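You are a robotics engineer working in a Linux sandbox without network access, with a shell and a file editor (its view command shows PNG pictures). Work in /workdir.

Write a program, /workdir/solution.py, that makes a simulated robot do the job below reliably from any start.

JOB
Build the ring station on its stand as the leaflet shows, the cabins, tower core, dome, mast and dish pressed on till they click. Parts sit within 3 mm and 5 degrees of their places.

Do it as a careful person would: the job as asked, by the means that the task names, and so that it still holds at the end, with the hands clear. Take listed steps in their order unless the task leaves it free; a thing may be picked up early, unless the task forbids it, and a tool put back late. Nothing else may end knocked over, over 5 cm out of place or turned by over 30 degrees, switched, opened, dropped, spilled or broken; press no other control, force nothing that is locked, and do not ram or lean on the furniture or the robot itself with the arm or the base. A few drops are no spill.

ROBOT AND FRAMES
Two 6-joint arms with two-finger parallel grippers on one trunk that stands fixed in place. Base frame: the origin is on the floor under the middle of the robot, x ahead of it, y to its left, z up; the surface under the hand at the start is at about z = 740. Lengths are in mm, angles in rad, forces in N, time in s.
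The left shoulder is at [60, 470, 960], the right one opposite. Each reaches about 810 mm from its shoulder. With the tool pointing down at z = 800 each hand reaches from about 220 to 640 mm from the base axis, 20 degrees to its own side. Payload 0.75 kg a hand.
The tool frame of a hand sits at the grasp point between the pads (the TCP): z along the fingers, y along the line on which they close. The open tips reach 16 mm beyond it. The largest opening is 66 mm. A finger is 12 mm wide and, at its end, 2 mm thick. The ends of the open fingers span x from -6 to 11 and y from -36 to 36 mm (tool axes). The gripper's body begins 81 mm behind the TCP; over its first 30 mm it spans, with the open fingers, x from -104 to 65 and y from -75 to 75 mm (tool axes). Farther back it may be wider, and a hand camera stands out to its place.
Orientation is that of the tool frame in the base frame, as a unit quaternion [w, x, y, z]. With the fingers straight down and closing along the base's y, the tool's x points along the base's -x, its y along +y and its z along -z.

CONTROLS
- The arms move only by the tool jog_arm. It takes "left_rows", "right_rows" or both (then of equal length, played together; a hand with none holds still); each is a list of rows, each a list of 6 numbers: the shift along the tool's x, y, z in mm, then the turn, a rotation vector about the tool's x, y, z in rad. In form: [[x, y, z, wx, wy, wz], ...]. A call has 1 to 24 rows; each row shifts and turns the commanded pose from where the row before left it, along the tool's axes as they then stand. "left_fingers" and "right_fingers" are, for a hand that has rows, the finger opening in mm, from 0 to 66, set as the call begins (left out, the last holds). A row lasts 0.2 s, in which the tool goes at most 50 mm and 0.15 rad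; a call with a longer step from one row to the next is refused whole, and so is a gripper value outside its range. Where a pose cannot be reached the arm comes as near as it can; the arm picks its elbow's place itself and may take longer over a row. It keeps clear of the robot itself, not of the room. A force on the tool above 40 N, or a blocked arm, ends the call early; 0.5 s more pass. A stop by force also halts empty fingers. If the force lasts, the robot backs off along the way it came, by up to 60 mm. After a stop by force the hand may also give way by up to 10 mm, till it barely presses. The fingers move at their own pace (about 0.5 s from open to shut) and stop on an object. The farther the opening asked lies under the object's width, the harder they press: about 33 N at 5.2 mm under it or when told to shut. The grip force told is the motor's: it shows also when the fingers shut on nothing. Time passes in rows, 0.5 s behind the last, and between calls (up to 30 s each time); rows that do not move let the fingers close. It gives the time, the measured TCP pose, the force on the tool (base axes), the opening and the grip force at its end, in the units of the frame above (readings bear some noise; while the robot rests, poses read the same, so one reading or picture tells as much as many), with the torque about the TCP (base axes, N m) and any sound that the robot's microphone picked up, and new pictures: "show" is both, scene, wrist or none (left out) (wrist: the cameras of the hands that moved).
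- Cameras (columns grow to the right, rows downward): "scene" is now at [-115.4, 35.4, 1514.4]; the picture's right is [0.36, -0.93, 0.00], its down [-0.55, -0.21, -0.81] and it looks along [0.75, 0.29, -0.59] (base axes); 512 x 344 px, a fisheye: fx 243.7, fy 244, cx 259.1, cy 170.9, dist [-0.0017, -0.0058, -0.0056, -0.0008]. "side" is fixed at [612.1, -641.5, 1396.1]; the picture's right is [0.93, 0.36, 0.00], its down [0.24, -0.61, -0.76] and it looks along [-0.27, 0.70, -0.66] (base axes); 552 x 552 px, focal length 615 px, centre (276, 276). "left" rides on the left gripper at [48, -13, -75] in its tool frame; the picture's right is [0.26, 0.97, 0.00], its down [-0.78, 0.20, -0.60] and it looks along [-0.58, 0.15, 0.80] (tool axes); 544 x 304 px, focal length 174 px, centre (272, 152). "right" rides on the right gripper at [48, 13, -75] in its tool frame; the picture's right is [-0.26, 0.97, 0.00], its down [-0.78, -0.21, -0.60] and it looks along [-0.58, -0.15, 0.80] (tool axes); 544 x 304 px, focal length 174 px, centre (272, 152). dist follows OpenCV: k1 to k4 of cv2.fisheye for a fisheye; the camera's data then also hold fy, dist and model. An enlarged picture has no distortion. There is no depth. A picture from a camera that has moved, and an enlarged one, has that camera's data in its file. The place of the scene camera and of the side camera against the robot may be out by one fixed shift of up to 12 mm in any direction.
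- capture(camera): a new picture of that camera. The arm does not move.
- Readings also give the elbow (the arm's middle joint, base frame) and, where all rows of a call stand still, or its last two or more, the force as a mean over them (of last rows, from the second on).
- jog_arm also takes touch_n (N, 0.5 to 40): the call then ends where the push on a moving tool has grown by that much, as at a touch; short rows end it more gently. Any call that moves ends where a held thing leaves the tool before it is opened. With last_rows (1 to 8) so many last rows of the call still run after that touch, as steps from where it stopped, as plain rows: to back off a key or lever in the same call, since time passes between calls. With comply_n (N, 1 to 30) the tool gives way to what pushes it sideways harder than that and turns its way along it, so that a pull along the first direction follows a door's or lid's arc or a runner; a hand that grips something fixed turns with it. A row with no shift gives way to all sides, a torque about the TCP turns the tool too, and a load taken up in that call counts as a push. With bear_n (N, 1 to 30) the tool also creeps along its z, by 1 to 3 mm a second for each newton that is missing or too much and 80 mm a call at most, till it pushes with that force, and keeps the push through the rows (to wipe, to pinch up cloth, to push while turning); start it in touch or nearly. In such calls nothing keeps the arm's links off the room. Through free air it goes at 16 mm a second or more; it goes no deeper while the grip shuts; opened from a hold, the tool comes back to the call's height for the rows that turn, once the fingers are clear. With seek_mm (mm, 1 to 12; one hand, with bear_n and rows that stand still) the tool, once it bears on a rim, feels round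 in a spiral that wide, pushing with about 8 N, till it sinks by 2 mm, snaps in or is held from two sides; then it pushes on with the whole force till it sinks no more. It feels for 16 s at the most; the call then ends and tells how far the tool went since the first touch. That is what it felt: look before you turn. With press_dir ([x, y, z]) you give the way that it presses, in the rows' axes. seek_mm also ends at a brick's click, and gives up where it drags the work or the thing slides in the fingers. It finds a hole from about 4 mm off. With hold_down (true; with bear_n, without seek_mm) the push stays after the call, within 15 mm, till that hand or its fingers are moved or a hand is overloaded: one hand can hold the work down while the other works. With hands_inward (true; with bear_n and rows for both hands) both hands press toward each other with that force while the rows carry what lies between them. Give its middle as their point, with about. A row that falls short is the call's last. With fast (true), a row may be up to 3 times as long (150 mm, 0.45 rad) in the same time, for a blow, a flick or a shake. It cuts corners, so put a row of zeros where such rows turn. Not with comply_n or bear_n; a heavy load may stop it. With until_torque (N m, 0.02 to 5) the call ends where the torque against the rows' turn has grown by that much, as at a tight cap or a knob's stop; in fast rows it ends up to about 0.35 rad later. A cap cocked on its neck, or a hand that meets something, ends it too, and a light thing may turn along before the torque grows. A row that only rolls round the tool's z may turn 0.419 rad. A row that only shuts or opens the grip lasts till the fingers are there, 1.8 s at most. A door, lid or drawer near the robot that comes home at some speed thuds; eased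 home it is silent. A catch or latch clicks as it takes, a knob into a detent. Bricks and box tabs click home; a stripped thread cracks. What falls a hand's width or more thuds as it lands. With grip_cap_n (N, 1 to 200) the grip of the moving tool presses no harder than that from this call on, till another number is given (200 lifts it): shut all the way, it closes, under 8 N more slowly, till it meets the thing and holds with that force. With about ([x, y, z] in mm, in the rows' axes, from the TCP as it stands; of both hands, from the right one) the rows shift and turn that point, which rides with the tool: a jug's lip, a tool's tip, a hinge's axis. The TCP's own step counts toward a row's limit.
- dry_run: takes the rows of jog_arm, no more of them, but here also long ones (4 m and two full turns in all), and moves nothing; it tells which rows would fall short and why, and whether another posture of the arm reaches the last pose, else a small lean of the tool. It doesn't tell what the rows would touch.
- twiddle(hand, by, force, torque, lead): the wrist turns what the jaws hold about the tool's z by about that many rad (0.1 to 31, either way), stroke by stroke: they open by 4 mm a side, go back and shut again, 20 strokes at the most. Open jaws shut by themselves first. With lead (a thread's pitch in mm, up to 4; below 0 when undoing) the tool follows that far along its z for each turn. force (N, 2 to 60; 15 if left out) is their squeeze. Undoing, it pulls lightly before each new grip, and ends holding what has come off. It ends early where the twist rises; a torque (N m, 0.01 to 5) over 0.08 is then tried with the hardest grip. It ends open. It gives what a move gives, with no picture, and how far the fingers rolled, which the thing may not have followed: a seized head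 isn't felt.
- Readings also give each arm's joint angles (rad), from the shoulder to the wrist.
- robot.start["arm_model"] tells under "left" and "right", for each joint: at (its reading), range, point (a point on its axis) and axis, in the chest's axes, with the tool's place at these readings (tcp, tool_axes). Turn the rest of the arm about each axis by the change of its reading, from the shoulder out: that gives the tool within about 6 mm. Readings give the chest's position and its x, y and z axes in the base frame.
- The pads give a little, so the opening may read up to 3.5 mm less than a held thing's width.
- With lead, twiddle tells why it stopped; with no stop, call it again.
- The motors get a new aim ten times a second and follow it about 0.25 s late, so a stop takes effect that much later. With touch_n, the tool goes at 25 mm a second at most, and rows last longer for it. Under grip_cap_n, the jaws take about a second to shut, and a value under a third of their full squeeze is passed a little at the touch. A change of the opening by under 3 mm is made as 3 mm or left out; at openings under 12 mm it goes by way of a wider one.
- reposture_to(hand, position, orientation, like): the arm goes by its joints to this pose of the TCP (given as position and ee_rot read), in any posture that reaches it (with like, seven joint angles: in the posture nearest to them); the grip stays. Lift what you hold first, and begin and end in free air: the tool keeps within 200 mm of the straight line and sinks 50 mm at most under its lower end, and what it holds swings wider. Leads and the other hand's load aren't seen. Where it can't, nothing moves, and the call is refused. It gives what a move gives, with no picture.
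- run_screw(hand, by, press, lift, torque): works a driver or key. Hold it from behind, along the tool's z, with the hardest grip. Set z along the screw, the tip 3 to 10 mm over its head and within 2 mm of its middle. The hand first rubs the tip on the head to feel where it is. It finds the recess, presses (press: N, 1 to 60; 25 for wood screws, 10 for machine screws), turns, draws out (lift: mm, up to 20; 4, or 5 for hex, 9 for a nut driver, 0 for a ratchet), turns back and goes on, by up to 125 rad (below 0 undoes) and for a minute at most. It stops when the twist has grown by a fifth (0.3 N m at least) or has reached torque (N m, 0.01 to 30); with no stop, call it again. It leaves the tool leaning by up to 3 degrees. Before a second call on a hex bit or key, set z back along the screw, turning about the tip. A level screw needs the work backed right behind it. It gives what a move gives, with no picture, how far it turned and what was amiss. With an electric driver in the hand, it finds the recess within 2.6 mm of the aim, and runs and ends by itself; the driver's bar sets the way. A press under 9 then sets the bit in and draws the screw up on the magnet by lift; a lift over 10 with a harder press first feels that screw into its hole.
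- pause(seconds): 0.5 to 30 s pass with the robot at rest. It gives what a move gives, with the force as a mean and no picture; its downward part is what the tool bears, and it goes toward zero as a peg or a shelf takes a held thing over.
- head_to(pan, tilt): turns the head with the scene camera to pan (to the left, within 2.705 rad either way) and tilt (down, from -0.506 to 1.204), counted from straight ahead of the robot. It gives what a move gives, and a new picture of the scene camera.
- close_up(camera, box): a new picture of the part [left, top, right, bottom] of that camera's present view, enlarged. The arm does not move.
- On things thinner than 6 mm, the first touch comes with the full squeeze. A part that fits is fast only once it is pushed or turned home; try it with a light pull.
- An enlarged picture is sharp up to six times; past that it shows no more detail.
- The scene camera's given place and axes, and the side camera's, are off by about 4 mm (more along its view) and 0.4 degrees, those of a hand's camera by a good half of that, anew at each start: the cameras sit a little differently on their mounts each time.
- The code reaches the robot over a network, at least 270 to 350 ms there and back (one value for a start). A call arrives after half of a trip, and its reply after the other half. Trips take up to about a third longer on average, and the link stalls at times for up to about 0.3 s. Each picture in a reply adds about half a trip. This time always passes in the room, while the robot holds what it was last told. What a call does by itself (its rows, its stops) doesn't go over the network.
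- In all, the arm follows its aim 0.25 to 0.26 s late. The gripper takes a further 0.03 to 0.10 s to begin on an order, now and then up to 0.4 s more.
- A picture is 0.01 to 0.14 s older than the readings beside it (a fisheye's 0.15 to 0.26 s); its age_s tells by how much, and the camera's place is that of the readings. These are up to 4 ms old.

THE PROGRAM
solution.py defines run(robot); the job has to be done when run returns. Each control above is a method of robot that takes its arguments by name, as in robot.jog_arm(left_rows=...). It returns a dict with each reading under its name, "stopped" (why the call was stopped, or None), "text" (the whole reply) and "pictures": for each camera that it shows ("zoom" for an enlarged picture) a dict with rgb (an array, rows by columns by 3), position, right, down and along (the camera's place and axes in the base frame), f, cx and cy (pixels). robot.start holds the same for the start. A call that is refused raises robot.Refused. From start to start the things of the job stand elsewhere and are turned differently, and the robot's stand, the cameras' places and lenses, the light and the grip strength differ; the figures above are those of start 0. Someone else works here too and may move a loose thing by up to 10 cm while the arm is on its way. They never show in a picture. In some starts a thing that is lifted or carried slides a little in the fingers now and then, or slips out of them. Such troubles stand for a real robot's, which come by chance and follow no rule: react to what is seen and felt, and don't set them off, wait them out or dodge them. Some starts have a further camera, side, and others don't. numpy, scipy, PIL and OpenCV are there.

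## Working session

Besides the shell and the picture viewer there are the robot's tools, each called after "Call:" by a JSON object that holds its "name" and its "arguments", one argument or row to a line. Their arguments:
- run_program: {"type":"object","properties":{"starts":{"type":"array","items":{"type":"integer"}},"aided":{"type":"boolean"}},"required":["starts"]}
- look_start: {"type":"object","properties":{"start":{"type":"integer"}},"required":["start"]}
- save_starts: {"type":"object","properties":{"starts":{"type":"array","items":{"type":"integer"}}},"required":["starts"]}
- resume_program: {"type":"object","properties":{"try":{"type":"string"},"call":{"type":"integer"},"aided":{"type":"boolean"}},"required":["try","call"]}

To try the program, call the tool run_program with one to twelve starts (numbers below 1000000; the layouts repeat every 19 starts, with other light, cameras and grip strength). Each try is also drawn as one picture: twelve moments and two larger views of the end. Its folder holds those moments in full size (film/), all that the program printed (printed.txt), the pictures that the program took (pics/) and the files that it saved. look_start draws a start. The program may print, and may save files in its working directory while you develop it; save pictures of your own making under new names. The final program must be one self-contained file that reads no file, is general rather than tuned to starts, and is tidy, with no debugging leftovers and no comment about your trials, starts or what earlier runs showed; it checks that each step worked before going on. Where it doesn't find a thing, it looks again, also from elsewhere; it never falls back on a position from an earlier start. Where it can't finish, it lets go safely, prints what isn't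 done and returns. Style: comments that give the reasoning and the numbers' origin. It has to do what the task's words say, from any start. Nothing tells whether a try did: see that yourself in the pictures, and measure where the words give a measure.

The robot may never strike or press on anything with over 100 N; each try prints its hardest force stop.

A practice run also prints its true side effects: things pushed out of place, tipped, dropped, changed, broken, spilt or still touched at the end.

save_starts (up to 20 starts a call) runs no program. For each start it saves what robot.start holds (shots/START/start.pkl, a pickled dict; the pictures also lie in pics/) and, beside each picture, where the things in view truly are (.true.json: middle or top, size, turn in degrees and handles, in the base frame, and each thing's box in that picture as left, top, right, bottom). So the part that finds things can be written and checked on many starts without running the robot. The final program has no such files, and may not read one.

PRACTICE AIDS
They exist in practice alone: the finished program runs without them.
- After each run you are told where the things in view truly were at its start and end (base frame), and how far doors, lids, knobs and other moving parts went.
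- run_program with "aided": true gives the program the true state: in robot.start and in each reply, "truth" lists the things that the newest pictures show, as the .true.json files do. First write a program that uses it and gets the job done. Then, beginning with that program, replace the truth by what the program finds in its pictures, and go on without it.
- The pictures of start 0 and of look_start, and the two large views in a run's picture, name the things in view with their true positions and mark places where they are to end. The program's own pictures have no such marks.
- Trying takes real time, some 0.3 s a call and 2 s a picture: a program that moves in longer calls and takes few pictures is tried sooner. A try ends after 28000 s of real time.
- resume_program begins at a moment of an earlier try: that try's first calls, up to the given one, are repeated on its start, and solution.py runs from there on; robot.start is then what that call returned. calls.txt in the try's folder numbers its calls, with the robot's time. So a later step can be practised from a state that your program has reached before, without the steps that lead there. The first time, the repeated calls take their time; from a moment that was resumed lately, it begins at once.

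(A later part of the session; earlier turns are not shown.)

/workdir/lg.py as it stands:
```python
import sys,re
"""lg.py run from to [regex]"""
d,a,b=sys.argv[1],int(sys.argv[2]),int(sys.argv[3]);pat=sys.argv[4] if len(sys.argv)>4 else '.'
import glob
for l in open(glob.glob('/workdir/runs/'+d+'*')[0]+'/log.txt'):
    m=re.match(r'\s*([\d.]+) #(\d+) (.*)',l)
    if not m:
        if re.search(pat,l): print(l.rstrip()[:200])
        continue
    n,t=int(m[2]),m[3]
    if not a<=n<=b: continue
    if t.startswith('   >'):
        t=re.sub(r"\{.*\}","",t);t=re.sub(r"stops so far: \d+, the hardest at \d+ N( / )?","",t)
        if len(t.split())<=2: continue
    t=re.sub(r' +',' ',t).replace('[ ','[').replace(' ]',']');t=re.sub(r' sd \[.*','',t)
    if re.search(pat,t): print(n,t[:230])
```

Call:
{"name": "run_program", "arguments": {
  "starts": [102,112,107,117,106,111,100,108,103,104,113,109]
}}

```text
start 102: the program ran to its end; ended at 1484 s after 898 calls; force stops 0; side effects: none; picture: runs/051_start102/film.png
truly, at the start (base frame, mm): station stand middle [497.0, -64.0, 773.0], turned 172.0 degrees; ring segment middle [714.0, 265.0, 745.0], turned 50.0 degrees; cabin middle [596.0, 112.0, 754.0], turned -90.0 degrees; ring segment middle [581.0, 256.0, 750.0], turned 21.0 degrees; cabin middle [505.0, 92.0, 754.0], turned -93.0 degrees; ring segment middle [484.0, 226.0, 750.0], turned -90.0 degrees; cabin middle [556.0, 175.0, 754.0], turned -131.0 degrees; ring segment middle [426.0, 226.0, 750.0], turned -90.0 degrees; cabin middle [404.0, 112.0, 754.0], turned -90.0 degrees; deck ring middle [541.0, -303.0, 750.0], turned -73.0 degrees; solar panel middle [596.0, -245.0, 785.0], turned -90.0 degrees; solar panel middle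 [596.0, -335.0, 785.0], turned -90.0 degrees; tower core middle [548.0, -232.0, 760.0], turned 22.0 degrees; dome middle [435.0, -210.0, 756.0], turned 72.0 degrees; mast middle [620.0, -182.0, 751.0], turned 130.0 degrees; radar dish middle [360.0, -266.0, 749.0], turned -156.0 degrees
truly, at the end (base frame, mm): station stand middle [497.0, -62.0, 773.0], turned 174.0 degrees; ring segment middle [543.0, -119.0, 793.0], turned -141.0 degrees; cabin middle [577.0, -71.0, 807.0], turned -6.0 degrees; ring segment middle [553.0, -17.0, 793.0], turned -51.0 degrees; cabin middle [418.0, -54.0, 807.0], turned 174.0 degrees; ring segment middle [452.0, -6.0, 793.0], turned 39.0 degrees; cabin middle [506.0, 17.0, 807.0], turned -97.0 degrees; ring segment middle [441.0, -108.0, 793.0], turned 129.0 degrees; cabin middle [489.0, -142.0, 807.0], turned -96.0 degrees; deck ring middle [497.0, -63.0, 837.0], turned 84.0 degrees; solar panel middle [545.0, -69.0, 827.0], turned -6.0 degrees; solar panel middle [449.0, -58.0, 827.0], turned 174.0 degrees; tower core middle [497.0, -62.0, 820.0], turned 160.0 degrees; dome middle [497.0, -62.0, 854.0], turned -136.0 degrees; mast middle [497.0, -62.0, 877.0], turned 148.0 degrees; radar dish middle [497.0, -62.0, 900.0], turned -17.0 degrees
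Taking stock: the segment is not where it was.
Taking stock: no hand can take the mast.
[]

start 112: the program ran to its end; ended at 1339 s after 836 calls; force stops 0; side effects: none; picture: runs/051_start112/film.png
truly, at the start (base frame, mm): station stand middle [518.0, -54.0, 773.0], turned -89.0 degrees; ring segment middle [600.0, 226.0, 750.0], turned -90.0 degrees; cabin middle [596.0, 112.0, 754.0], turned -90.0 degrees; ring segment middle [542.0, 226.0, 750.0], turned -90.0 degrees; cabin middle [532.0, 112.0, 754.0], turned -90.0 degrees; ring segment middle [484.0, 226.0, 750.0], turned -90.0 degrees; cabin middle [468.0, 112.0, 754.0], turned -90.0 degrees; ring segment middle [428.0, 238.0, 750.0], turned 99.0 degrees; cabin middle [394.0, 150.0, 754.0], turned -70.0 degrees; deck ring middle [458.0, -313.0, 750.0], turned -115.0 degrees; solar panel middle [596.0, -245.0, 785.0], turned -90.0 degrees; solar panel middle [596.0, -335.0, 785.0], turned -90.0 degrees; tower core middle [391.0, -295.0, 759.0], turned 21.0 degrees; dome middle [430.0, -232.0, 756.0], turned -90.0 degrees; mast middle [430.0, -192.0, 754.0], turned -178.0 degrees; radar dish middle [349.0, -229.0, 751.0], turned 107.0 degrees
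truly, at the end (base frame, mm): station stand middle [517.0, -53.0, 773.0], turned -89.0 degrees; ring segment middle [569.0, -104.0, 793.0], turned -134.0 degrees; cabin middle [597.0, -52.0, 807.0], turned -179.0 degrees; ring segment middle [466.0, -2.0, 793.0], turned 46.0 degrees; cabin middle [517.0, 27.0, 807.0], turned -89.0 degrees; ring segment middle [467.0, -105.0, 793.0], turned 136.0 degrees; cabin middle [518.0, -133.0, 807.0], turned -90.0 degrees; ring segment middle [568.0, -2.0, 793.0], turned -45.0 degrees; cabin middle [438.0, -54.0, 807.0], turned 2.0 degrees; deck ring middle [518.0, -53.0, 837.0], turned 75.0 degrees; solar panel middle [518.0, -5.0, 827.0], turned -89.0 degrees; solar panel middle [518.0, -101.0, 827.0], turned -89.0 degrees; tower core middle [517.0, -53.0, 820.0], turned 170.0 degrees; dome middle [517.0, -53.0, 854.0], turned 12.0 degrees; mast middle [517.0, -53.0, 877.0], turned 179.0 degrees; radar dish middle [517.0, -53.0, 900.0], turned -37.0 degrees
[]

start 107: the program ran to its end; ended at 1546 s after 960 calls; force stops 0; side effects: none; picture: runs/051_start107/film.png
truly, at the start (base frame, mm): station stand middle [486.0, -4.0, 773.0], turned 0.0 degrees; ring segment middle [554.0, 273.0, 750.0], turned -90.0 degrees; cabin middle [548.0, 180.0, 754.0], turned 67.0 degrees; ring segment middle [496.0, 273.0, 750.0], turned -90.0 degrees; cabin middle [486.0, 159.0, 754.0], turned -90.0 degrees; ring segment middle [438.0, 273.0, 750.0], turned -90.0 degrees; cabin middle [422.0, 159.0, 754.0], turned -90.0 degrees; ring segment middle [380.0, 272.0, 750.0], turned -90.0 degrees; cabin middle [358.0, 158.0, 754.0], turned -90.0 degrees; deck ring middle [467.0, -295.0, 750.0], turned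 -85.0 degrees; solar panel middle [533.0, -202.0, 785.0], turned -85.0 degrees; solar panel middle [541.0, -292.0, 785.0], turned -85.0 degrees; tower core middle [482.0, -218.0, 759.0], turned -123.0 degrees; dome middle [330.0, -203.0, 756.0], turned -97.0 degrees; mast middle [552.0, -138.0, 751.0], turned 113.0 degrees; radar dish middle [351.0, -291.0, 754.0], turned -136.0 degrees
truly, at the end (base frame, mm): station stand middle [486.0, -4.0, 773.0], turned 0.0 degrees; ring segment middle [537.0, 47.0, 793.0], turned -45.0 degrees; cabin middle [566.0, -4.0, 807.0], turned 0.0 degrees; ring segment middle [435.0, 47.0, 793.0], turned 45.0 degrees; cabin middle [486.0, 76.0, 807.0], turned -90.0 degrees; ring segment middle [434.0, -55.0, 793.0], turned 135.0 degrees; cabin middle [406.0, -4.0, 807.0], turned 0.0 degrees; ring segment middle [537.0, -55.0, 793.0], turned -135.0 degrees; cabin middle [485.0, -84.0, 807.0], turned -89.0 degrees; deck ring middle [486.0, -4.0, 837.0], turned -158.0 degrees; solar panel middle [534.0, -3.0, 827.0], turned 180.0 degrees; solar panel middle [438.0, -4.0, 827.0], turned 0.0 degrees; tower core middle [486.0, -4.0, 820.0], turned -90.0 degrees; dome middle [486.0, -4.0, 854.0], turned 75.0 degrees; mast middle [486.0, -4.0, 877.0], turned 63.0 degrees; radar dish middle [486.0, -4.0, 900.0], turned 59.0 degrees
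[]

start 117: the program ran to its end; ended at 1203 s after 797 calls; force stops 0; side effects: none; picture: runs/051_start117/film.png
truly, at the start (base frame, mm): station stand middle [368.0, -15.0, 773.0], turned 78.0 degrees; ring segment middle [578.0, 302.0, 745.0], turned -76.0 degrees; cabin middle [496.0, 162.0, 754.0], turned -90.0 degrees; ring segment middle [464.0, 290.0, 750.0], turned -72.0 degrees; cabin middle [432.0, 162.0, 754.0], turned -90.0 degrees; ring segment middle [384.0, 276.0, 750.0], turned -90.0 degrees; cabin middle [368.0, 162.0, 754.0], turned -90.0 degrees; ring segment middle [307.0, 314.0, 750.0], turned 49.0 degrees; cabin middle [304.0, 162.0, 754.0], turned -90.0 degrees; deck ring middle [421.0, -273.0, 750.0], turned -73.0 degrees; solar panel middle [491.0, -205.0, 785.0], turned -87.0 degrees; solar panel middle [496.0, -295.0, 785.0], turned -87.0 degrees; tower core middle [383.0, -185.0, 759.0], turned 61.0 degrees; dome middle [300.0, -340.0, 756.0], turned -66.0 degrees; mast middle [418.0, -217.0, 751.0], turned -139.0 degrees; radar dish middle [355.0, -272.0, 754.0], turned -73.0 degrees
truly, at the end (base frame, mm): station stand middle [368.0, -15.0, 773.0], turned 78.0 degrees; ring segment middle [428.0, 25.0, 793.0], turned -57.0 degrees; cabin middle [384.0, 63.0, 807.0], turned -102.0 degrees; ring segment middle [407.0, -75.0, 793.0], turned -147.0 degrees; cabin middle [352.0, -93.0, 807.0], turned -102.0 degrees; ring segment middle [307.0, -54.0, 793.0], turned 123.0 degrees; cabin middle [446.0, -31.0, 807.0], turned -12.0 degrees; ring segment middle [328.0, 46.0, 793.0], turned 33.0 degrees; cabin middle [290.0, 1.0, 807.0], turned -12.0 degrees; deck ring middle [368.0, -15.0, 837.0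], turned -177.0 degrees; solar panel middle [359.0, -62.0, 827.0], turned -102.0 degrees; solar panel middle [378.0, 32.0, 827.0], turned -102.0 degrees; tower core middle [368.0, -15.0, 820.0], turned -97.0 degrees; dome middle [368.0, -15.0, 854.0], turned -174.0 degrees; mast middle [368.0, -15.0, 877.0], turned -73.0 degrees; radar dish middle [368.0, -15.0, 900.0], turned -176.0 degrees
[]

start 106: the program ran to its end; ended at 1351 s after 861 calls; force stops 0; side effects: none; picture: runs/051_start106/film.png
truly, at the start (base frame, mm): station stand middle [418.0, -61.0, 773.0], turned -15.0 degrees; ring segment middle [609.0, 189.0, 745.0], turned 63.0 degrees; cabin middle [493.0, 228.0, 754.0], turned 106.0 degrees; ring segment middle [438.0, 237.0, 750.0], turned -89.0 degrees; cabin middle [470.0, 108.0, 754.0], turned 169.0 degrees; ring segment middle [380.0, 236.0, 750.0], turned -89.0 degrees; cabin middle [365.0, 121.0, 754.0], turned -89.0 degrees; ring segment middle [322.0, 235.0, 750.0], turned -89.0 degrees; cabin middle [301.0, 121.0, 754.0], turned -89.0 degrees; deck ring middle [421.0, -349.0, 750.0], turned 79.0 degrees; solar panel middle [496.0, -245.0, 785.0], turned -90.0 degrees; solar panel middle [496.0, -335.0, 785.0], turned -90.0 degrees; tower core middle [415.0, -214.0, 759.0], turned -53.0 degrees; dome middle [298.0, -267.0, 756.0], turned 57.0 degrees; mast middle [415.0, -274.0, 751.0], turned 134.0 degrees; radar dish middle [319.0, -341.0, 754.0], turned -33.0 degrees
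truly, at the end (base frame, mm): station stand middle [417.0, -61.0, 773.0], turned -15.0 degrees; ring segment middle [453.0, -124.0, 793.0], turned -150.0 degrees; cabin middle [340.0, -40.0, 807.0], turned 165.0 degrees; ring segment middle [382.0, 2.0, 793.0], turned 30.0 degrees; cabin middle [439.0, 16.0, 807.0], turned -105.0 degrees; ring segment middle [480.0, -25.0, 793.0], turned -60.0 degrees; cabin middle [495.0, -82.0, 807.0], turned 165.0 degrees; ring segment middle [355.0, -96.0, 793.0], turned 120.0 degrees; cabin middle [396.0, -138.0, 807.0], turned 75.0 degrees; deck ring middle [417.0, -61.0, 837.0], turned 134.0 degrees; solar panel middle [464.0, -73.0, 827.0], turned -16.0 degrees; solar panel middle [371.0, -47.0, 827.0], turned -15.0 degrees; tower core middle [417.0, -61.0, 820.0], turned -11.0 degrees; dome middle [417.0, -61.0, 854.0], turned -116.0 degrees; mast middle [417.0, -61.0, 877.0], turned -76.0 degrees; radar dish middle [417.0, -61.0, 900.0], turned 159.0 degrees
Taking stock: the segment has moved.
[]

start 111: the program ran to its end; ended at 1328 s after 839 calls; force stops 0; side effects: none; picture: runs/051_start111/film.png
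truly, at the start (base frame, mm): station stand middle [501.0, 41.0, 773.0], turned -94.0 degrees; ring segment middle [725.0, 335.0, 745.0], turned 97.0 degrees; cabin middle [596.0, 212.0, 754.0], turned -90.0 degrees; ring segment middle [542.0, 326.0, 750.0], turned -90.0 degrees; cabin middle [532.0, 212.0, 754.0], turned -90.0 degrees; ring segment middle [484.0, 326.0, 750.0], turned -90.0 degrees; cabin middle [468.0, 212.0, 754.0], turned -90.0 degrees; ring segment middle [387.0, 324.0, 750.0], turned 87.0 degrees; cabin middle [404.0, 212.0, 754.0], turned -90.0 degrees; deck ring middle [522.0, -232.0, 750.0], turned -90.0 degrees; solar panel middle [596.0, -145.0, 785.0], turned -90.0 degrees; solar panel middle [596.0, -235.0, 785.0], turned -90.0 degrees; tower core middle [480.0, -139.0, 759.0], turned -151.0 degrees; dome middle [554.0, -140.0, 756.0], turned -125.0 degrees; mast middle [437.0, -159.0, 751.0], turned -147.0 degrees; radar dish middle [381.0, -260.0, 754.0], turned -1.0 degrees
truly, at the end (base frame, mm): station stand middle [501.0, 41.0, 773.0], turned -95.0 degrees; ring segment middle [548.0, -15.0, 793.0], turned -140.0 degrees; cabin middle [581.0, 34.0, 807.0], turned -5.0 degrees; ring segment middle [455.0, 96.0, 793.0], turned 40.0 degrees; cabin middle [422.0, 47.0, 807.0], turned 175.0 degrees; ring segment middle [556.0, 87.0, 793.0], turned -50.0 degrees; cabin middle [508.0, 120.0, 807.0], turned 85.0 degrees; ring segment middle [446.0, -6.0, 793.0], turned 130.0 degrees; cabin middle [495.0, -39.0, 807.0], turned -95.0 degrees; deck ring middle [501.0, 41.0, 837.0], turned 46.0 degrees; solar panel middle [497.0, -7.0, 827.0], turned -95.0 degrees; solar panel middle [505.0, 89.0, 827.0], turned -95.0 degrees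; tower core middle [501.0, 41.0, 820.0], turned 178.0 degrees; dome middle [501.0, 41.0, 854.0], turned -56.0 degrees; mast middle [501.0, 41.0, 877.0], turned 175.0 degrees; radar dish middle [501.0, 41.0, 900.0], turned -167.0 degrees
[]

start 100: the program ran to its end; ended at 1475 s after 903 calls; force stops 0; side effects: none; picture: runs/051_start100/film.png
truly, at the start (base frame, mm): station stand middle [526.0, -150.0, 773.0], turned 89.0 degrees; ring segment middle [662.0, 128.0, 745.0], turned 22.0 degrees; cabin middle [530.0, 35.0, 754.0], turned -6.0 degrees; ring segment middle [492.0, 126.0, 750.0], turned -90.0 degrees; cabin middle [482.0, 12.0, 754.0], turned -90.0 degrees; ring segment middle [434.0, 126.0, 750.0], turned -90.0 degrees; cabin middle [421.0, -6.0, 754.0], turned -78.0 degrees; ring segment middle [376.0, 126.0, 750.0], turned -90.0 degrees; cabin middle [326.0, 15.0, 754.0], turned 175.0 degrees; deck ring middle [448.0, -418.0, 750.0], turned -137.0 degrees; solar panel middle [543.0, -354.0, 785.0], turned -90.0 degrees; solar panel middle [543.0, -444.0, 785.0], turned -90.0 degrees; tower core middle [506.0, -330.0, 759.0], turned -30.0 degrees; dome middle [401.0, -338.0, 756.0], turned -17.0 degrees; mast middle [319.0, -287.0, 746.0], turned 96.0 degrees; radar dish middle [345.0, -477.0, 754.0], turned -149.0 degrees
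truly, at the end (base frame, mm): station stand middle [526.0, -149.0, 773.0], turned 88.0 degrees; ring segment middle [578.0, -100.0, 793.0], turned -47.0 degrees; cabin middle [606.0, -152.0, 807.0], turned -2.0 degrees; ring segment middle [476.0, -97.0, 793.0], turned 43.0 degrees; cabin middle [528.0, -69.0, 807.0], turned -92.0 degrees; ring segment middle [575.0, -202.0, 793.0], turned -137.0 degrees; cabin middle [446.0, -147.0, 807.0], turned 178.0 degrees; ring segment middle [473.0, -199.0, 793.0], turned 133.0 degrees; cabin middle [523.0, -229.0, 807.0], turned -92.0 degrees; deck ring middle [526.0, -149.0, 837.0], turned -9.0 degrees; solar panel middle [527.0, -101.0, 827.0], turned -92.0 degrees; solar panel middle [525.0, -197.0, 827.0], turned 88.0 degrees; tower core middle [526.0, -149.0, 820.0], turned 147.0 degrees; dome middle [526.0, -149.0, 854.0], turned 93.0 degrees; mast middle [526.0, -149.0, 877.0], turned 74.0 degrees; radar dish middle [526.0, -149.0, 900.0], turned 48.0 degrees
[]

start 108: the program ran to its end; ended at 1630 s after 990 calls; force stops 1, the hardest at 40 N; side effects: none; picture: runs/051_start108/film.png
truly, at the start (base frame, mm): station stand middle [477.0, -59.0, 773.0], turned -92.0 degrees; ring segment middle [550.0, 242.0, 750.0], turned -93.0 degrees; cabin middle [540.0, 129.0, 754.0], turned -93.0 degrees; ring segment middle [492.0, 246.0, 750.0], turned -93.0 degrees; cabin middle [476.0, 132.0, 754.0], turned -93.0 degrees; ring segment middle [435.0, 249.0, 750.0], turned -93.0 degrees; cabin middle [412.0, 136.0, 754.0], turned -93.0 degrees; ring segment middle [377.0, 252.0, 750.0], turned -93.0 degrees; cabin middle [329.0, 195.0, 754.0], turned -10.0 degrees; deck ring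 middle [472.0, -332.0, 750.0], turned -90.0 degrees; solar panel middle [546.0, -245.0, 785.0], turned -90.0 degrees; solar panel middle [546.0, -335.0, 785.0], turned -90.0 degrees; tower core middle [501.0, -265.0, 759.0], turned 129.0 degrees; dome middle [410.0, -254.0, 756.0], turned -109.0 degrees; mast middle [277.0, -368.0, 746.0], turned 131.0 degrees; radar dish middle [346.0, -334.0, 754.0], turned 56.0 degrees
truly, at the end (base frame, mm): station stand middle [476.0, -58.0, 773.0], turned -92.0 degrees; ring segment middle [530.0, -9.0, 793.0], turned -47.0 degrees; cabin middle [397.0, -55.0, 807.0], turned 178.0 degrees; ring segment middle [427.0, -5.0, 793.0], turned 43.0 degrees; cabin middle [473.0, -138.0, 807.0], turned -92.0 degrees; ring segment middle [525.0, -111.0, 793.0], turned -137.0 degrees; cabin middle [480.0, 22.0, 807.0], turned 87.0 degrees; ring segment middle [423.0, -107.0, 793.0], turned 133.0 degrees; cabin middle [556.0, -61.0, 807.0], turned -2.0 degrees; deck ring middle [476.0, -58.0, 837.0], turned 87.0 degrees; solar panel middle [477.0, -10.0, 827.0], turned -92.0 degrees; solar panel middle [473.0, -106.0, 827.0], turned 88.0 degrees; tower core middle [476.0, -58.0, 820.0], turned 174.0 degrees; dome middle [476.0, -58.0, 854.0], turned 48.0 degrees; mast middle [476.0, -58.0, 877.0], turned 118.0 degrees; radar dish middle [476.0, -58.0, 900.0], turned -22.0 degrees
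Taking stock: stopped (right hand): the force on the tool passed its limit at 40 N (the readings are from after the stop); the commanded pose is now the measured one.
[]

start 103: the program ran to its end; ended at 1319 s after 853 calls; force stops 0; side effects: none; picture: runs/051_start103/film.png
truly, at the start (base frame, mm): station stand middle [398.0, -56.0, 773.0], turned -97.0 degrees; ring segment middle [610.0, 261.0, 745.0], turned -104.0 degrees; cabin middle [496.0, 112.0, 754.0], turned -90.0 degrees; ring segment middle [442.0, 226.0, 750.0], turned -90.0 degrees; cabin middle [432.0, 112.0, 754.0], turned -90.0 degrees; ring segment middle [384.0, 226.0, 750.0], turned -90.0 degrees; cabin middle [368.0, 112.0, 754.0], turned -90.0 degrees; ring segment middle [326.0, 226.0, 750.0], turned -90.0 degrees; cabin middle [277.0, 136.0, 754.0], turned 11.0 degrees; deck ring middle [413.0, -337.0, 750.0], turned -88.0 degrees; solar panel middle [484.0, -247.0, 785.0], turned -88.0 degrees; solar panel middle [487.0, -337.0, 785.0], turned -88.0 degrees; tower core middle [371.0, -245.0, 759.0], turned 15.0 degrees; dome middle [357.0, -303.0, 756.0], turned -90.0 degrees; mast middle [307.0, -376.0, 751.0], turned -134.0 degrees; radar dish middle [441.0, -258.0, 754.0], turned -27.0 degrees
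truly, at the end (base frame, mm): station stand middle [398.0, -55.0, 773.0], turned -95.0 degrees; ring segment middle [454.0, -8.0, 793.0], turned -50.0 degrees; cabin middle [319.0, -48.0, 807.0], turned 175.0 degrees; ring segment middle [352.0, 0.0, 793.0], turned 40.0 degrees; cabin middle [392.0, -135.0, 807.0], turned 85.0 degrees; ring segment middle [445.0, -110.0, 793.0], turned -140.0 degrees; cabin middle [405.0, 25.0, 807.0], turned 85.0 degrees; ring segment middle [343.0, -102.0, 793.0], turned 130.0 degrees; cabin middle [478.0, -62.0, 807.0], turned -5.0 degrees; deck ring middle [398.0, -55.0, 837.0], turned 128.0 degrees; solar panel middle [402.0, -7.0, 827.0], turned -95.0 degrees; solar panel middle [394.0, -103.0, 827.0], turned 85.0 degrees; tower core middle [398.0, -55.0, 820.0], turned -61.0 degrees; dome middle [398.0, -55.0, 854.0], turned 53.0 degrees; mast middle [398.0, -55.0, 877.0], turned 114.0 degrees; radar dish middle [398.0, -55.0, 900.0], turned 169.0 degrees
[]

start 104: the program ran to its end; ended at 1437 s after 940 calls; force stops 0; side effects: none; picture: runs/051_start104/film.png
truly, at the start (base frame, mm): station stand middle [423.0, -66.0, 773.0], turned -10.0 degrees; ring segment middle [634.0, 172.0, 745.0], turned 103.0 degrees; cabin middle [489.0, 126.0, 754.0], turned -91.0 degrees; ring segment middle [437.0, 241.0, 750.0], turned -91.0 degrees; cabin middle [425.0, 127.0, 754.0], turned -91.0 degrees; ring segment middle [379.0, 242.0, 750.0], turned -91.0 degrees; cabin middle [361.0, 128.0, 754.0], turned -91.0 degrees; ring segment middle [357.0, 347.0, 745.0], turned 169.0 degrees; cabin middle [276.0, 198.0, 754.0], turned -165.0 degrees; deck ring middle [433.0, -330.0, 750.0],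 turned -116.0 degrees; solar panel middle [496.0, -245.0, 785.0], turned -90.0 degrees; solar panel middle [496.0, -335.0, 785.0], turned -90.0 degrees; tower core middle [450.0, -236.0, 759.0], turned 157.0 degrees; dome middle [371.0, -224.0, 756.0], turned 138.0 degrees; mast middle [316.0, -221.0, 751.0], turned -13.0 degrees; radar dish middle [308.0, -344.0, 754.0], turned 180.0 degrees
truly, at the end (base frame, mm): station stand middle [423.0, -67.0, 773.0], turned -11.0 degrees; ring segment middle [364.0, -107.0, 793.0], turned 124.0 degrees; cabin middle [502.0, -81.0, 807.0], turned -10.0 degrees; ring segment middle [382.0, -7.0, 793.0], turned 34.0 degrees; cabin middle [438.0, 12.0, 807.0], turned 80.0 degrees; ring segment middle [483.0, -26.0, 793.0], turned -56.0 degrees; cabin middle [344.0, -52.0, 807.0], turned -11.0 degrees; ring segment middle [464.0, -126.0, 793.0], turned -146.0 degrees; cabin middle [408.0, -145.0, 807.0], turned -101.0 degrees; deck ring middle [423.0, -67.0, 837.0], turned 159.0 degrees; solar panel middle [376.0, -58.0, 827.0], turned 170.0 degrees; solar panel middle [470.0, -75.0, 827.0], turned -11.0 degrees; tower core middle [423.0, -67.0, 820.0], turned -69.0 degrees; dome middle [423.0, -67.0, 854.0], turned 17.0 degrees; mast middle [423.0, -67.0, 877.0], turned -57.0 degrees; radar dish middle [423.0, -67.0, 900.0], turned 90.0 degrees
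[]

start 113: the program ran to its end; ended at 1480 s after 906 calls; force stops 0; side effects: none; picture: runs/051_start113/film.png
truly, at the start (base frame, mm): station stand middle [489.0, 4.0, 773.0], turned -91.0 degrees; ring segment middle [600.0, 276.0, 750.0], turned -90.0 degrees; cabin middle [596.0, 162.0, 754.0], turned -90.0 degrees; ring segment middle [540.0, 294.0, 750.0], turned -97.0 degrees; cabin middle [532.0, 162.0, 754.0], turned -90.0 degrees; ring segment middle [484.0, 276.0, 750.0], turned -90.0 degrees; cabin middle [468.0, 162.0, 754.0], turned -90.0 degrees; ring segment middle [426.0, 276.0, 750.0], turned -90.0 degrees; cabin middle [381.0, 148.0, 754.0], turned -164.0 degrees; deck ring middle [490.0, -291.0, 750.0], turned 58.0 degrees; solar panel middle [596.0, -189.0, 785.0], turned -91.0 degrees; solar panel middle [595.0, -279.0, 785.0], turned -91.0 degrees; tower core middle [476.0, -194.0, 759.0], turned -139.0 degrees; dome middle [543.0, -204.0, 756.0], turned -180.0 degrees; mast middle [414.0, -303.0, 751.0], turned -154.0 degrees; radar dish middle [360.0, -248.0, 749.0], turned 32.0 degrees
truly, at the end (base frame, mm): station stand middle [489.0, 4.0, 773.0], turned -91.0 degrees; ring segment middle [539.0, -48.0, 793.0], turned -136.0 degrees; cabin middle [487.0, -76.0, 807.0], turned -91.0 degrees; ring segment middle [541.0, 54.0, 793.0], turned -46.0 degrees; cabin middle [491.0, 84.0, 807.0], turned -91.0 degrees; ring segment middle [439.0, 56.0, 793.0], turned 44.0 degrees; cabin middle [409.0, 6.0, 807.0], turned 179.0 degrees; ring segment middle [437.0, -46.0, 793.0], turned 134.0 degrees; cabin middle [569.0, 2.0, 807.0], turned -1.0 degrees; deck ring middle [489.0, 4.0, 837.0],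 turned 158.0 degrees; solar panel middle [488.0, -44.0, 827.0], turned -92.0 degrees; solar panel middle [489.0, 52.0, 827.0], turned -91.0 degrees; tower core middle [489.0, 4.0, 820.0], turned 166.0 degrees; dome middle [489.0, 4.0, 854.0], turned -147.0 degrees; mast middle [489.0, 4.0, 877.0], turned 76.0 degrees; radar dish middle [489.0, 4.0, 900.0], turned -163.0 degrees
Taking stock: the panel is not where it was.
[]

start 109: the program ran to its end; ended at 1389 s after 867 calls; force stops 0; side effects: none; picture: runs/051_start109/film.png
truly, at the start (base frame, mm): station stand middle [477.0, -56.0, 773.0], turned -84.0 degrees; ring segment middle [608.0, 238.0, 750.0], turned -94.0 degrees; cabin middle [596.0, 125.0, 754.0], turned -94.0 degrees; ring segment middle [550.0, 242.0, 750.0], turned -94.0 degrees; cabin middle [532.0, 129.0, 754.0], turned -94.0 degrees; ring segment middle [492.0, 246.0, 750.0], turned -94.0 degrees; cabin middle [468.0, 133.0, 754.0], turned -94.0 degrees; ring segment middle [408.0, 271.0, 750.0], turned 51.0 degrees; cabin middle [415.0, 183.0, 754.0], turned -83.0 degrees; deck ring middle [522.0, -332.0, 750.0], turned -90.0 degrees; solar panel middle [596.0, -245.0, 785.0], turned -90.0 degrees; solar panel middle [596.0, -335.0, 785.0], turned -90.0 degrees; tower core middle [523.0, -269.0, 759.0], turned 91.0 degrees; dome middle [453.0, -283.0, 756.0], turned -16.0 degrees; mast middle [438.0, -407.0, 746.0], turned -132.0 degrees; radar dish middle [361.0, -319.0, 749.0], turned -50.0 degrees
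truly, at the end (base frame, mm): station stand middle [478.0, -55.0, 773.0], turned -83.0 degrees; ring segment middle [522.0, 2.0, 793.0], turned -38.0 degrees; cabin middle [488.0, -135.0, 807.0], turned -83.0 degrees; ring segment middle [535.0, -100.0, 793.0], turned -128.0 degrees; cabin middle [467.0, 24.0, 807.0], turned -83.0 degrees; ring segment middle [420.0, -11.0, 793.0], turned 52.0 degrees; cabin middle [557.0, -45.0, 807.0], turned 7.0 degrees; ring segment middle [434.0, -113.0, 793.0], turned 142.0 degrees; cabin middle [398.0, -66.0, 807.0], turned 7.0 degrees; deck ring middle [478.0, -55.0, 837.0], turned 134.0 degrees; solar panel middle [472.0, -8.0, 827.0], turned -83.0 degrees; solar panel middle [485.0, -103.0, 827.0], turned -83.0 degrees; tower core middle [478.0, -55.0, 820.0], turned 146.0 degrees; dome middle [478.0, -55.0, 854.0], turned -147.0 degrees; mast middle [478.0, -55.0, 877.0], turned -84.0 degrees; radar dish middle [478.0, -55.0, 900.0], turned 157.0 degrees
[]
```

```bash
cd /workdir; for r in runs/051_*; do echo ${r#runs/} snaps $(grep -c "heard: snap" $r/log.txt) pops $(grep -c "pop" $r/log.txt) thuds $(grep -c thud $r/log.txt) $(grep -h TROUBLE $r/log.txt | awk '{print $2}' | tr '\n' ' '); done; n=$(grep -h TROUBLE runs/051_start108/log.txt | head -1 | sed 's/.*#\([0-9]*\).*/\1/'); python3 lg.py 051_start108 $((n-32)) $((n+45)) '' | grep -v "placed\|station" | cut -c1-200
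```

```text
051_start100 snaps 8 pops 0 thuds 0
051_start102 snaps 8 pops 0 thuds 0 #143 #709
051_start103 snaps 8 pops 0 thuds 0
051_start104 snaps 9 pops 1 thuds 0
051_start106 snaps 8 pops 0 thuds 0 #176
051_start107 snaps 8 pops 0 thuds 0
051_start108 snaps 9 pops 1 thuds 0 #426
051_start109 snaps 8 pops 0 thuds 0
051_start111 snaps 8 pops 0 thuds 0
051_start112 snaps 8 pops 0 thuds 0
051_start113 snaps 8 pops 0 thuds 0 #832
051_start117 snaps 8 pops 0 thuds 0
398 at grasp [-0.42 0.83 2.3 -0.23 0.23 0.32] [-2. -4.2 1.]
399 gripped 19.5
401 held match 0.78 n 489 [0.12 0.06 0.9 0.01 0.03 -0.03]
404 held match 0.73 n 489 [-0.74 0.05 0.32 -0.15 0. 0.11]
411 held match 0.81 n 490 [-0.34 -0.17 0.97 0.01 0.01 -0.01]
411 miss [1.45 -0.03 2.1 0.69 -0.27 -0.72]
415 lined up [0.54 0.16 1.24 0.53 -0.11 0.17]
416 lowered 7.5 [-0.45 0.08 -7.84 0.53 -0.14 0.21] [-10.7 -4.7 4.3]
417 lowered 4.5 [-0.71 -0.49 -3.81 0.24 0.24 0.5] [7. 4.1 6.2]
418 lowered 3.0 [-0.13 0.01 -3.8 0.25 0.48 0.37] [6.8 2.9 6.5]
419 pressed 8 [0.31 0.23 -3.24 0.47 0.47 -0.07] [-4. -3.1 14.1]
420 pressed 12 [0.28 0.2 -2.82 0.52 0.62 -0.34] [-4.8 -2. 19.3]
421 pressed 16 [0.14 0.38 -2.25 0.61 1. -0.77] [3.8 0.6 23.3]
422 pressed 20 [0.19 0.41 -1.91 0.78 0.89 -0.57] [-0.4 -1.8 27.1]
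423 pressed 24 [0.21 0.43 -1.81 0.78 0.88 -0.55] [7.4 0.8 32.]
424  > reposture_to stopped (right hand): the force on the tool passed its limit at 40 N (the readings are from after the stop); the commanded pose is now the measured one
426 TROUBLE stopped (right hand): the force on the tool passed its limit at 40 N (the readings are from after the stop); the commanded pose is now the measured one
444 pressed 8 [-1.29 -0.66 -0.12 -0.22 0.29 0.27] [9.2 6.4 13.3]
445  > reposture_to heard: snap / 
445 pressed 12 [-0.42 -0.41 -0.01 -0.31 0.01 0.07] [1.6 0. 16.8]
446 relaxed [-0.72 -0.37 -0.19 -0.22 0.07 0.09] [-2.7 -0.4 5.3]
459 == checkpoint cabin 7 cpu 81
465 inspect cabin match 0.91 n 500 [-0.48 0.09 0.74] tilt 0.3
465 pick left cabin cost 5.9 lean 7 width 19.7 skew [0. 0. 0.] [478.15 131.22 749.79] relay
468 second match 0.80 n 500 [-0. -0.11 0.17]
```

```bash
cd /workdir; n=$(grep -h TROUBLE runs/051_start113/log.txt | head -1 | sed 's/.*#\([0-9]*\).*/\1/'); python3 lg.py 051_start113 $((n-22)) $((n+60)) '' | grep -v "placed\|station" | cut -c1-200 | head -30
```

```text
811 == checkpoint panel 14 cpu 110
818 inspect panel match 0.24 n 480 [17.36 2.71 0.28] tilt 0.2
832 before
832 fallen [('panel', 0.67, array([607.24, -188.43, 787.41]), 4)] False
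832 TROUBLE the panel is not where it was
848 == checkpoint panel 14 cpu 135
853 inspect panel match 0.80 n 463 [-1.17 1.55 -0.32] tilt 2.2
853 pick right panel cost 3.0 lean 35 width 3 skew [0. 0. 0.] [607.11 -183.39 812.14] 
856 second match 0.75 n 216 [1.05 0.89 -1.74]
862 at grasp [1.17 0.63 3.11 -0.01 -0.25 -0.07] [-8.1 -1.2 0.5]
863 gripped 1.8
865 tray match 0.72 n 190 [1.64 0.89 -0.55 -0.03 -0.11 -0.03]
866 held match 0.82 n 162 [-1.66 -0.15 0.53 0.16 -0.97 0.02]
869 held match 0.82 n 172 [1.42 0.16 1.16 -0.19 1.36 0.03]
876 held match 0.89 n 170 [-0.19 -0.02 0.07 0.02 -0.16 -0.01]
876 miss [-0.35 0.6 -0.77 0.37 -0.09 -0.28]
880 lined up [0.09 0.92 0.79 0.29 -0.14 -0.22]
881 lowered 13.0 [0.05 0.21 -13.03 0.01 -0.2 0.05] [-1.5 -0.3 2.8]
882 lowered 10.5 [-0.06 -0.21 -9.98 0.07 -0.17 -0.12] [-2. -0.1 2.2]
883 lowered 7.5 [-0.09 -0.49 -9.41 0.07 -0.14 -0.09] [-4.4 -3.7 5.4]
884 pushed 3 [1.2 0.28 -5.49 0.15 -0.25 -0.26] [2.3 2.7 4.5]
885 lowered 4.0 [0.36 -0.02 -4.29 0.29 -0.17 -0.45] [-6.7 -4.1 2.7]
886 lowered 0.5 [-0.3 0.37 -1.85 0.34 -0.01 -0.11] [1.4 2.6 3.2]
887 pushed 5 [-0.21 -0. -0.29 -0.12 -0.16 -0.06] [3.2 1.4 9.]
888 pressed 4 [-0.31 -0.17 -0.3 -0.21 -0.21 0.04] [1.7 1. 9.7]
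889 relaxed [-0.45 -0.18 -0.21 -0.21 -0.18 0.07] [2.2 1.2 5.3]
```

```bash
cd /workdir; for s in 104 108; do n=$(grep -h "pop" runs/051_start$s/log.txt | head -1 | sed 's/.*#\([0-9]*\) .*/\1/'); echo start $s pop at $n; python3 lg.py 051_start$s $((n-14)) $((n+100)) '' | grep -v "placed segment\|station" | cut -c1-170 | head -52; done
```

```text
start 104 pop at 643
630 held match 0.90 n 221 [0.02 -0. -0.06 -0. -0. 0.31]
630 miss [0.09 0.36 -0.2 0.01 -0.32 0.29]
634 lined up [0.22 -0.42 -0.88 -0.07 -0.27 -0.17]
635 lowered 10.0 [-0.24 -0.37 -9.19 0.03 -0.33 -0.13] [-7.5 -8.1 -0.1]
636 lowered 7.5 [-0.11 0.28 -6.76 0.23 -0.51 0.35] [-4.5 -7.6 0.]
637 lowered 4.5 [-0.42 -0.35 -5.3 0.08 -0.37 -0.52] [2.3 2.4 2.9]
638 lowered 3.0 [-0.05 -0.03 -4.19 -0.02 -0.29 -0.53] [1. 0.7 4.7]
639 pressed 8 [0.07 0.1 -1.46 0.08 -0.14 0.04] [3.5 3.8 13.5]
640 pressed 12 [0.08 0.01 -1.37 0.07 -0.13 0.03] [-2.5 -3.1 17.]
641  > reposture_to heard: snap
641 pressed 16 [0.19 0.33 -0.1 0.04 -0.1 0.04] [4.5 4.1 23.1]
642 relaxed [0.29 0.23 -0.1 0.03 -0.1 0.03] [-2.3 -1.9 7.1]
643  > jog_arm heard: pop
645 placed dome clicked match 1.00 n 125 [-0.09 -0.2 2.41 0.26 -0.02 -0.01]
656 placed dome clicked match 0.96 n 152 [-0.35 -0.15 1.46 -1.65 1.88 -0.21]
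656 placed cabin clicked match 0.74 n 276 [-0.61 -0.28 0.6 -0.25 0.66 0.44]
656 placed cabin clicked match 0.73 n 715 [0.21 -0.15 0.08 0.21 -0.38 -0.52]
656 placed cabin clicked match 0.65 n 429 [-0.1 -0.33 -0.05 -0.14 -0.08 0.68]
656 placed cabin clicked match 0.78 n 653 [0.04 -0.05 0.08 0.55 -0.03 0.08]
667 pressed 8 [-1.76 0.9 0.77 -0.29 0.05 0.02] [-2.5 -2.6 9.]
668 pressed 12 [-1.57 0.75 1.07 -0.33 -0.1 0.1] [-3.1 -3.6 17.]
669 pressed 16 [-1.25 0.65 1.26 -0.29 -0.09 0.04] [-4.5 -3.3 21.6]
670 pressed 20 [-1.04 0.57 1.26 -0.31 -0.09 0.03] [-3.7 -0.9 24.3]
671 pressed 24 [1.97 0.17 2.76 -0.02 -0.28 -0.1] [-3.4 3.1 26.3]
672 pressed 28 [5.47 -0.42 5.01 0.32 -0.47 -0.25] [-6.1 1.4 33.6]
673 relaxed [3.94 -0.55 3.8 0.08 -0.41 -0.17] [-4.5 -5.8 12.]
676 placed cabin clicked match 0.84 n 495 [-0.12 -0.6 -0.45 -0.94 1.72 0.64]
691 pressed 8 [-0.11 0.18 0.53 -0.15 0.12 0.13] [1.3 2.6 12.7]
692 pressed 12 [-0.2 0.07 0.53 -0.14 0.12 0.12] [-2.6 6.1 16.4]
693 pressed 16 [-0.23 -0.13 0.65 -0.16 0.2 0.08] [0.7 3.2 21.8]
694 pressed 20 [-0.65 -2.16 1.72 -0.41 0.18 0.11] [0.9 2.6 26.4]
695 pressed 24 [-1.28 -4.91 3.35 -0.93 0.02 -0.03] [-1.3 10.1 29.2]
696 pressed 28 [-1.76 -7.47 5.13 -1.18 -0.14 -0.09] [0.3 8.7 35.9]
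697 relaxed [-0.17 0.52 0.52 -0.06 0.24 0.02] [-7.5 9. 6.4]
700 placed cabin clicked match 0.81 n 390 [-0.26 -0.49 1.1 -0. 0.28 0.38]
714 pressed 8 [-0.01 -0.96 1.11 -0.07 0.01 -0.14] [-0.8 -2. 10.4]
715 pressed 12 [-0.08 -0.93 1.2 -0.09 0.04 -0.13] [0.8 -0.8 15.8]
716 pressed 16 [-0.12 -0.86 1.32 -0.11 0.07 -0.12] [0.7 -1.8 21.8]
717 pressed 20 [0. 0.19 1.93 0.06 0.03 -0.13] [1.8 -2.1 26.8]
718 pressed 24 [0.13 1.12 2.34 0.22 0.01 -0.16] [-0.6 -4.1 28.8]
719 pressed 28 [0.45 4.07 4. 0.51 -0.4 -0.01] [-7.5 -11.4 30.5]
720 relaxed [-0.01 0.72 2.1 0.14 -0.02 0.02] [-1.7 -2.4 11.7]
723 placed cabin clicked match 0.78 n 394 [-0.5 -0.08 1.82 1.86 0.21 0.67]
733 pressed 8 [-0.98 -0.04 0.36 -0.13 0.11 -0.1] [5.6 3.3 13.]
734 pressed 12 [-1.17 0.1 0.95 -0.18 0.19 -0.06] [7.5 2.7 17.6]
735 pressed 16 [-1.74 0.18 1.24 -0.25 0.34 -0.05] [10.6 4.3 21.4]
736 pressed 20 [-1.64 0.14 1.13 -0.31 0.29 -0.1] [7.1 2.5 23.9]
737 pressed 24 [-1.75 0.27 1.25 -0.24 0.33 -0.05] [8.5 3.3 27.]
738 pressed 28 [-1.89 0.26 1.35 -0.28 0.36 0.02] [7. 1.3 30.2]
739 relaxed [-1.66 0.13 1.02 -0.42 0.18 0.09] [-1.8 -1.4 7.8]
742 placed cabin clicked match 0.76 n 500 [0.2 -0.32 1.05 1.23 -1.2 0.07]
start 108 pop at 836
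824 lined up [0.57 -0.29 0.89 -0.09 -0.21 -0.27]
825 lowered 13.0 [0.28 -1.01 -13.52 -0.25 -0.2 -0.35] [-0.1 3. 0.9]
826 lowered 10.5 [0.59 -0.71 -11.7 -0.22 -0.24 -0.28] [-1.4 0.1 3.8]
827 lowered 7.5 [-0.5 -0.68 -10.62 -0.22 -0.14 -0.31] [-0.1 -0.4 4.1]
828 pushed 3 [0.09 0.33 -7.48 -0.27 -0.22 0.16] [2.4 1.8 2.9]
829 lowered 4.0 [-0.19 0.05 -5.46 -0.21 -0.23 0.11] [0.3 -0.5 2.6]
830 lowered 0.5 [-0.48 -0.26 -1.42 -0.11 0.09 0.23] [0. -1.3 3.]
831 pressed 4 [-0.49 -0.17 -1.24 -0.05 0.19 0.19] [-1.1 -1.4 6.7]
832 relaxed [-0.47 -0.11 -1.34 0.1 0.15 0.05] [-3. -7.7 3.4]
835 placed panel match 0.81 n 458 [0.41 -0.12 0.9 0.92 -0.27 0.2]
835 == checkpoint panel 14 cpu 125
836  > jog_arm heard: pop / 
839 inspect panel match 0.89 n 464 [1.7 0.47 -0.99] tilt 2.9
839 pick right panel cost 1.1 lean 14 width 3 skew [0. 0. 0.] [548.68 -337.58 807.16] 
843 second match 0.83 n 460 [0.08 0.16 -0.11]
848 at grasp [-0.47 0.43 -0.16 0.17 -0.17 -0.05] [6.2 2. 0.3]
849 gripped 1.9
851 tray match 0.74 n 299 [2.2 -0.06 0.26 0.05 -0.23 -0.21]
852 held match 0.86 n 295 [1.45 -0.01 -1.28 -0.02 0.41 -0.09]
856 held match 0.79 n 292 [-0.26 0.03 0.25 -0.01 -0.18 0.01]
863 held match 0.81 n 294 [0.01 0.05 -0.26 -0.05 -0.05 0.08]
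863 miss [0.57 0.42 0.34 0.18 -0.01 0.1]
867 lined up [-1.1 -0. -0.85 0.1 0.34 0.13]
868 lowered 13.0 [-0.56 0.28 -13.13 0.24 0.15 0.12] [-5.1 -4.2 0.3]
869 lowered 10.5 [-1.08 0.01 -12.25 0.19 0.24 0.16] [-1.3 -1.5 2.9]
870 lowered 7.5 [-1.49 -0.38 -10.54 0.19 0.25 0.19] [-1.9 -1.9 4.6]
871 pushed 3 [-0.15 0.61 -7.14 0.08 -0.05 -0.13] [-1.8 -1.2 2.2]
872 lowered 4.0 [-0.01 -0.12 -4.42 0.16 -0.12 -0.02] [-0.6 -1.6 2.6]
873 lowered 0.5 [-0.83 -0.46 -1.82 0.14 -0.04 0.06] [0.3 0.1 3.2]
874 pushed 5 [-0.9 -0.11 -0.74 -0.06 0.16 0.09] [8.6 3.7 11.1]
875 pressed 4 [-0.88 -0.15 -0.76 -0.08 0.2 0.09] [0.2 0. 9.4]
876 relaxed [-0.55 -0.16 -0.83 -0.17 0.01 0.2] [-3.7 -2.4 3.3]
879 placed panel match 0.74 n 374 [0.31 -1. -2.57 -1.13 -0.51 -0.02]
889 placed panel match 0.42 n 769 [-0.41 7.3 5.24 2.45 -0.78 15.36]
889 placed panel match 0.71 n 800 [0.21 0.6 0.07 0.57 -0.4 -0.9]
889 placed dish clicked match 0.71 n 459 [-0.04 -0.06 0.9 -0.51 0.44 -0.27]
889 placed cabin clicked match 0.59 n 384 [0.02 -0.19 0.09 0.32 -0.39 0.26]
889 placed cabin clicked match 0.59 n 463 [0.32 -0.31 0.09 -1.11 -1.09 0.81]
889 placed cabin clicked match 0.58 n 606 [0.04 -0.91 0.42 -2.23 0.35 0.12]
889 placed cabin clicked match 0.65 n 471 [-0.26 0.58 0.84 2.18 1.71 -1.03]
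903 pressed 8 [0.43 -0.38 -0.24 0.06 -0.1 -0.05] [-2.6 3.4 12.7]
904 pressed 12 [0.42 -0.67 -0.12 0.06 -0.1 -0.08] [-1.5 3.2 17.3]
905 pressed 16 [0.41 -1.12 0.3 -0.05 -0.13 -0.1] [3.4 2.6 21.8]
906 pressed 20 [0.04 -3.89 2.1 -0.34 -0.21 -0.09] [2.4 5.2 30.]
907 pressed 24 [-0.7 -7.77 4.57 -0.6 -0.53 -0.2] [-0.4 8.4 34.1]
908 relaxed [0.05 0.16 -0.64 0.46 -0.01 -0.06] [-8.2 7.9 8.6]
911 placed cabin clicked match 0.81 n 388 [-0.34 -0.77 2.2 -0.92 0.34 -0.75]
926 pressed 8 [-0.17 -1. 0.12 -0.07 0.16 -0.1] [-1.3 -0.1 12.5]
927 pressed 12 [0.06 -1.05 0.34 -0.19 0.06 -0.01] [0.5 3.6 16.9]
928 pressed 16 [0.45 -1.05 0.55 -0.15 0.02 -0.04] [-3.2 2.2 20.5]
929 pressed 20 [3.97 -1.16 2.69 0.18 -0.35 -0.13] [-6.8 -1.6 24.]
930 pressed 24 [6.98 -1.32 4.91 0.35 -0.67 -0.28] [-6.8 0.2 31.4]
```

```bash
cd /workdir; python3 lg.py 051_start108 790 840 'pick|>' | cut -c1-170;  python3 lg.py 051_start108 930 1000 '' | grep -v "station" | cut -c1-170 | tail -22; python3 lg.py 051_start104 742 775 '' | cut -c1-170; python3 lg.py 051_start104 600 645 'pick|gripped|jog' | cut -c1-170; grep -l "pop" runs/04*/log.txt runs/03[789]*/log.txt
```

```text
800 pick right panel cost 5.9 lean 49 width 32 skew [0. 0. 0.] [480.4 -106.98 856.38] 
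836  > jog_arm heard: pop / 
839 pick right panel cost 1.1 lean 14 width 3 skew [0. 0. 0.] [548.68 -337.58 807.16] 
934 placed cabin clicked match 0.72 n 475 [-0.67 -0.36 -0.09 0.51 2.47 -0.15]
947 pressed 8 [-0.41 0.88 -0.05 -0.13 0.16 -0.02] [-2.2 -3.1 12.6]
948 pressed 12 [-0.77 0.76 -0.05 -0.17 -0.12 0.09] [-6.4 -5.8 16.6]
949 pressed 16 [-1.71 0.99 0.52 -0.23 0.08 0.19] [12.5 5.2 19.9]
950 pressed 20 [-2.18 1.03 0.8 -0.42 0.19 0.34] [0.6 -2.2 23.2]
951 pressed 24 [-2.09 1.02 0.8 -0.41 0.17 0.33] [9.6 2.5 26.3]
952 pressed 28 [-2.32 1.11 1.01 -0.42 0.3 0.31] [17.2 6.5 30.7]
953 relaxed [-0.52 0.85 -0.08 -0.32 -0.22 -0.03] [-12.1 -7.5 4.1]
956 placed cabin clicked match 0.78 n 366 [1.16 0.06 -0.38 0.96 -3.92 -0.24]
964 pressed 8 [-0.89 -0.51 0.48 -0.13 0.06 0.05] [1.8 -0.2 11.4]
965 pressed 12 [-0.93 -0.39 0.66 -0.13 0.22 0.12] [2.2 -1.2 16.7]
966 pressed 16 [-0.96 1.65 1.7 0.09 -0.04 0.15] [-1. -5.7 19.3]
967 pressed 20 [-0.86 2.7 2.65 0.27 -0.15 0.15] [-1. -6.1 24.4]
968 pressed 24 [-0.88 6.88 5.18 0.58 -0.41 0.19] [-0.8 -6.6 31.3]
969 relaxed [-0.96 0.03 0.68 -0.24 0.32 -0.15] [-2.5 -1.4 11.4]
972 placed cabin clicked match 0.71 n 462 [0.71 -0.04 0.61 1.84 1.33 0.09]
984  > reposture_to heard: snap / 
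984 pressed 8 [-0.41 0.22 -5.77 0.03 0.07 -0.05] [-6.2 -5.8 11.6]
985 relaxed [-0.94 -0.72 -5.69 -0.2 0.16 0.] [1.5 2.8 8.6]
988 placed dish clicked match 0.92 n 356 [-0.14 -0.29 0.51 -0.22 0.52 0.05]
990 undone []
990 end cpu 136 mem 312
742 station match 0.80 n 215 [0.14 0.09 -1.56 0. 0.46 0.18]
742 placed cabin clicked match 0.76 n 500 [0.2 -0.32 1.05 1.23 -1.2 0.07]
746 station match 0.74 n 276 [-0.22 0.29 -0.55 0.05 0.11 0.12]
752 pressed 8 [-0.74 -0.93 -1.1 -0.3 -0.01 0.01] [0. -0.1 13.9]
753 pressed 12 [-0.6 -0.8 -1.1 -0.25 -0.05 0.01] [3.9 2.9 19.2]
754  > reposture_to heard: snap
754 pressed 16 [-0.42 -0.61 -0.29 -0.27 -0.03 0.02] [6.3 6.2 23.2]
755 relaxed [-0.43 -0.8 -0.48 -0.33 0.01 0.13] [5. 4.8 8.9]
758 station match 0.76 n 271 [-0.12 -0.3 -0.54 -0.09 0.12 -0.03]
758 placed dome clicked match 1.00 n 136 [0.11 -0.37 1.24 0.61 -0.06 0.17]
758 == checkpoint mast 11 cpu 88
762 inspect mast match 0.89 n 383 [0.09 -0.05 -0.65] tilt 96.0
762 pick right mast cost 9.1 lean 7 width 9.6 skew [0. 0. 0.] [318.25 -221.64 746.71] 
765 second match 0.90 n 406 [-0.23 0.14 -0.04]
767 at grasp [-0.12 -0.1 -0.31 0.1 0.13 0.11] [-2.1 -1.7 3.8]
768 gripped 8.5
770 tray match 0.69 n 143 [-0.11 -0.16 -0.9 -0.5 -0.16 -0.08]
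771 held match 0.88 n 294 [0.46 -0.02 -2.69 -0.03 0.05 -0.27]
774 held match 0.84 n 291 [0.01 -0.05 0.21 0. 0.02 -0.]
775 station match 0.69 n 112 [0.6 -1.4 0.15 -0.1 0.2 -0.19]
606 pick right dome cost 1.5 lean 0 width 34 skew [0. 0. 0.] [373.57 -225.98 746.61] 
615 gripped 32.8
643  > jog_arm heard: pop
runs/048_start70/log.txt
```

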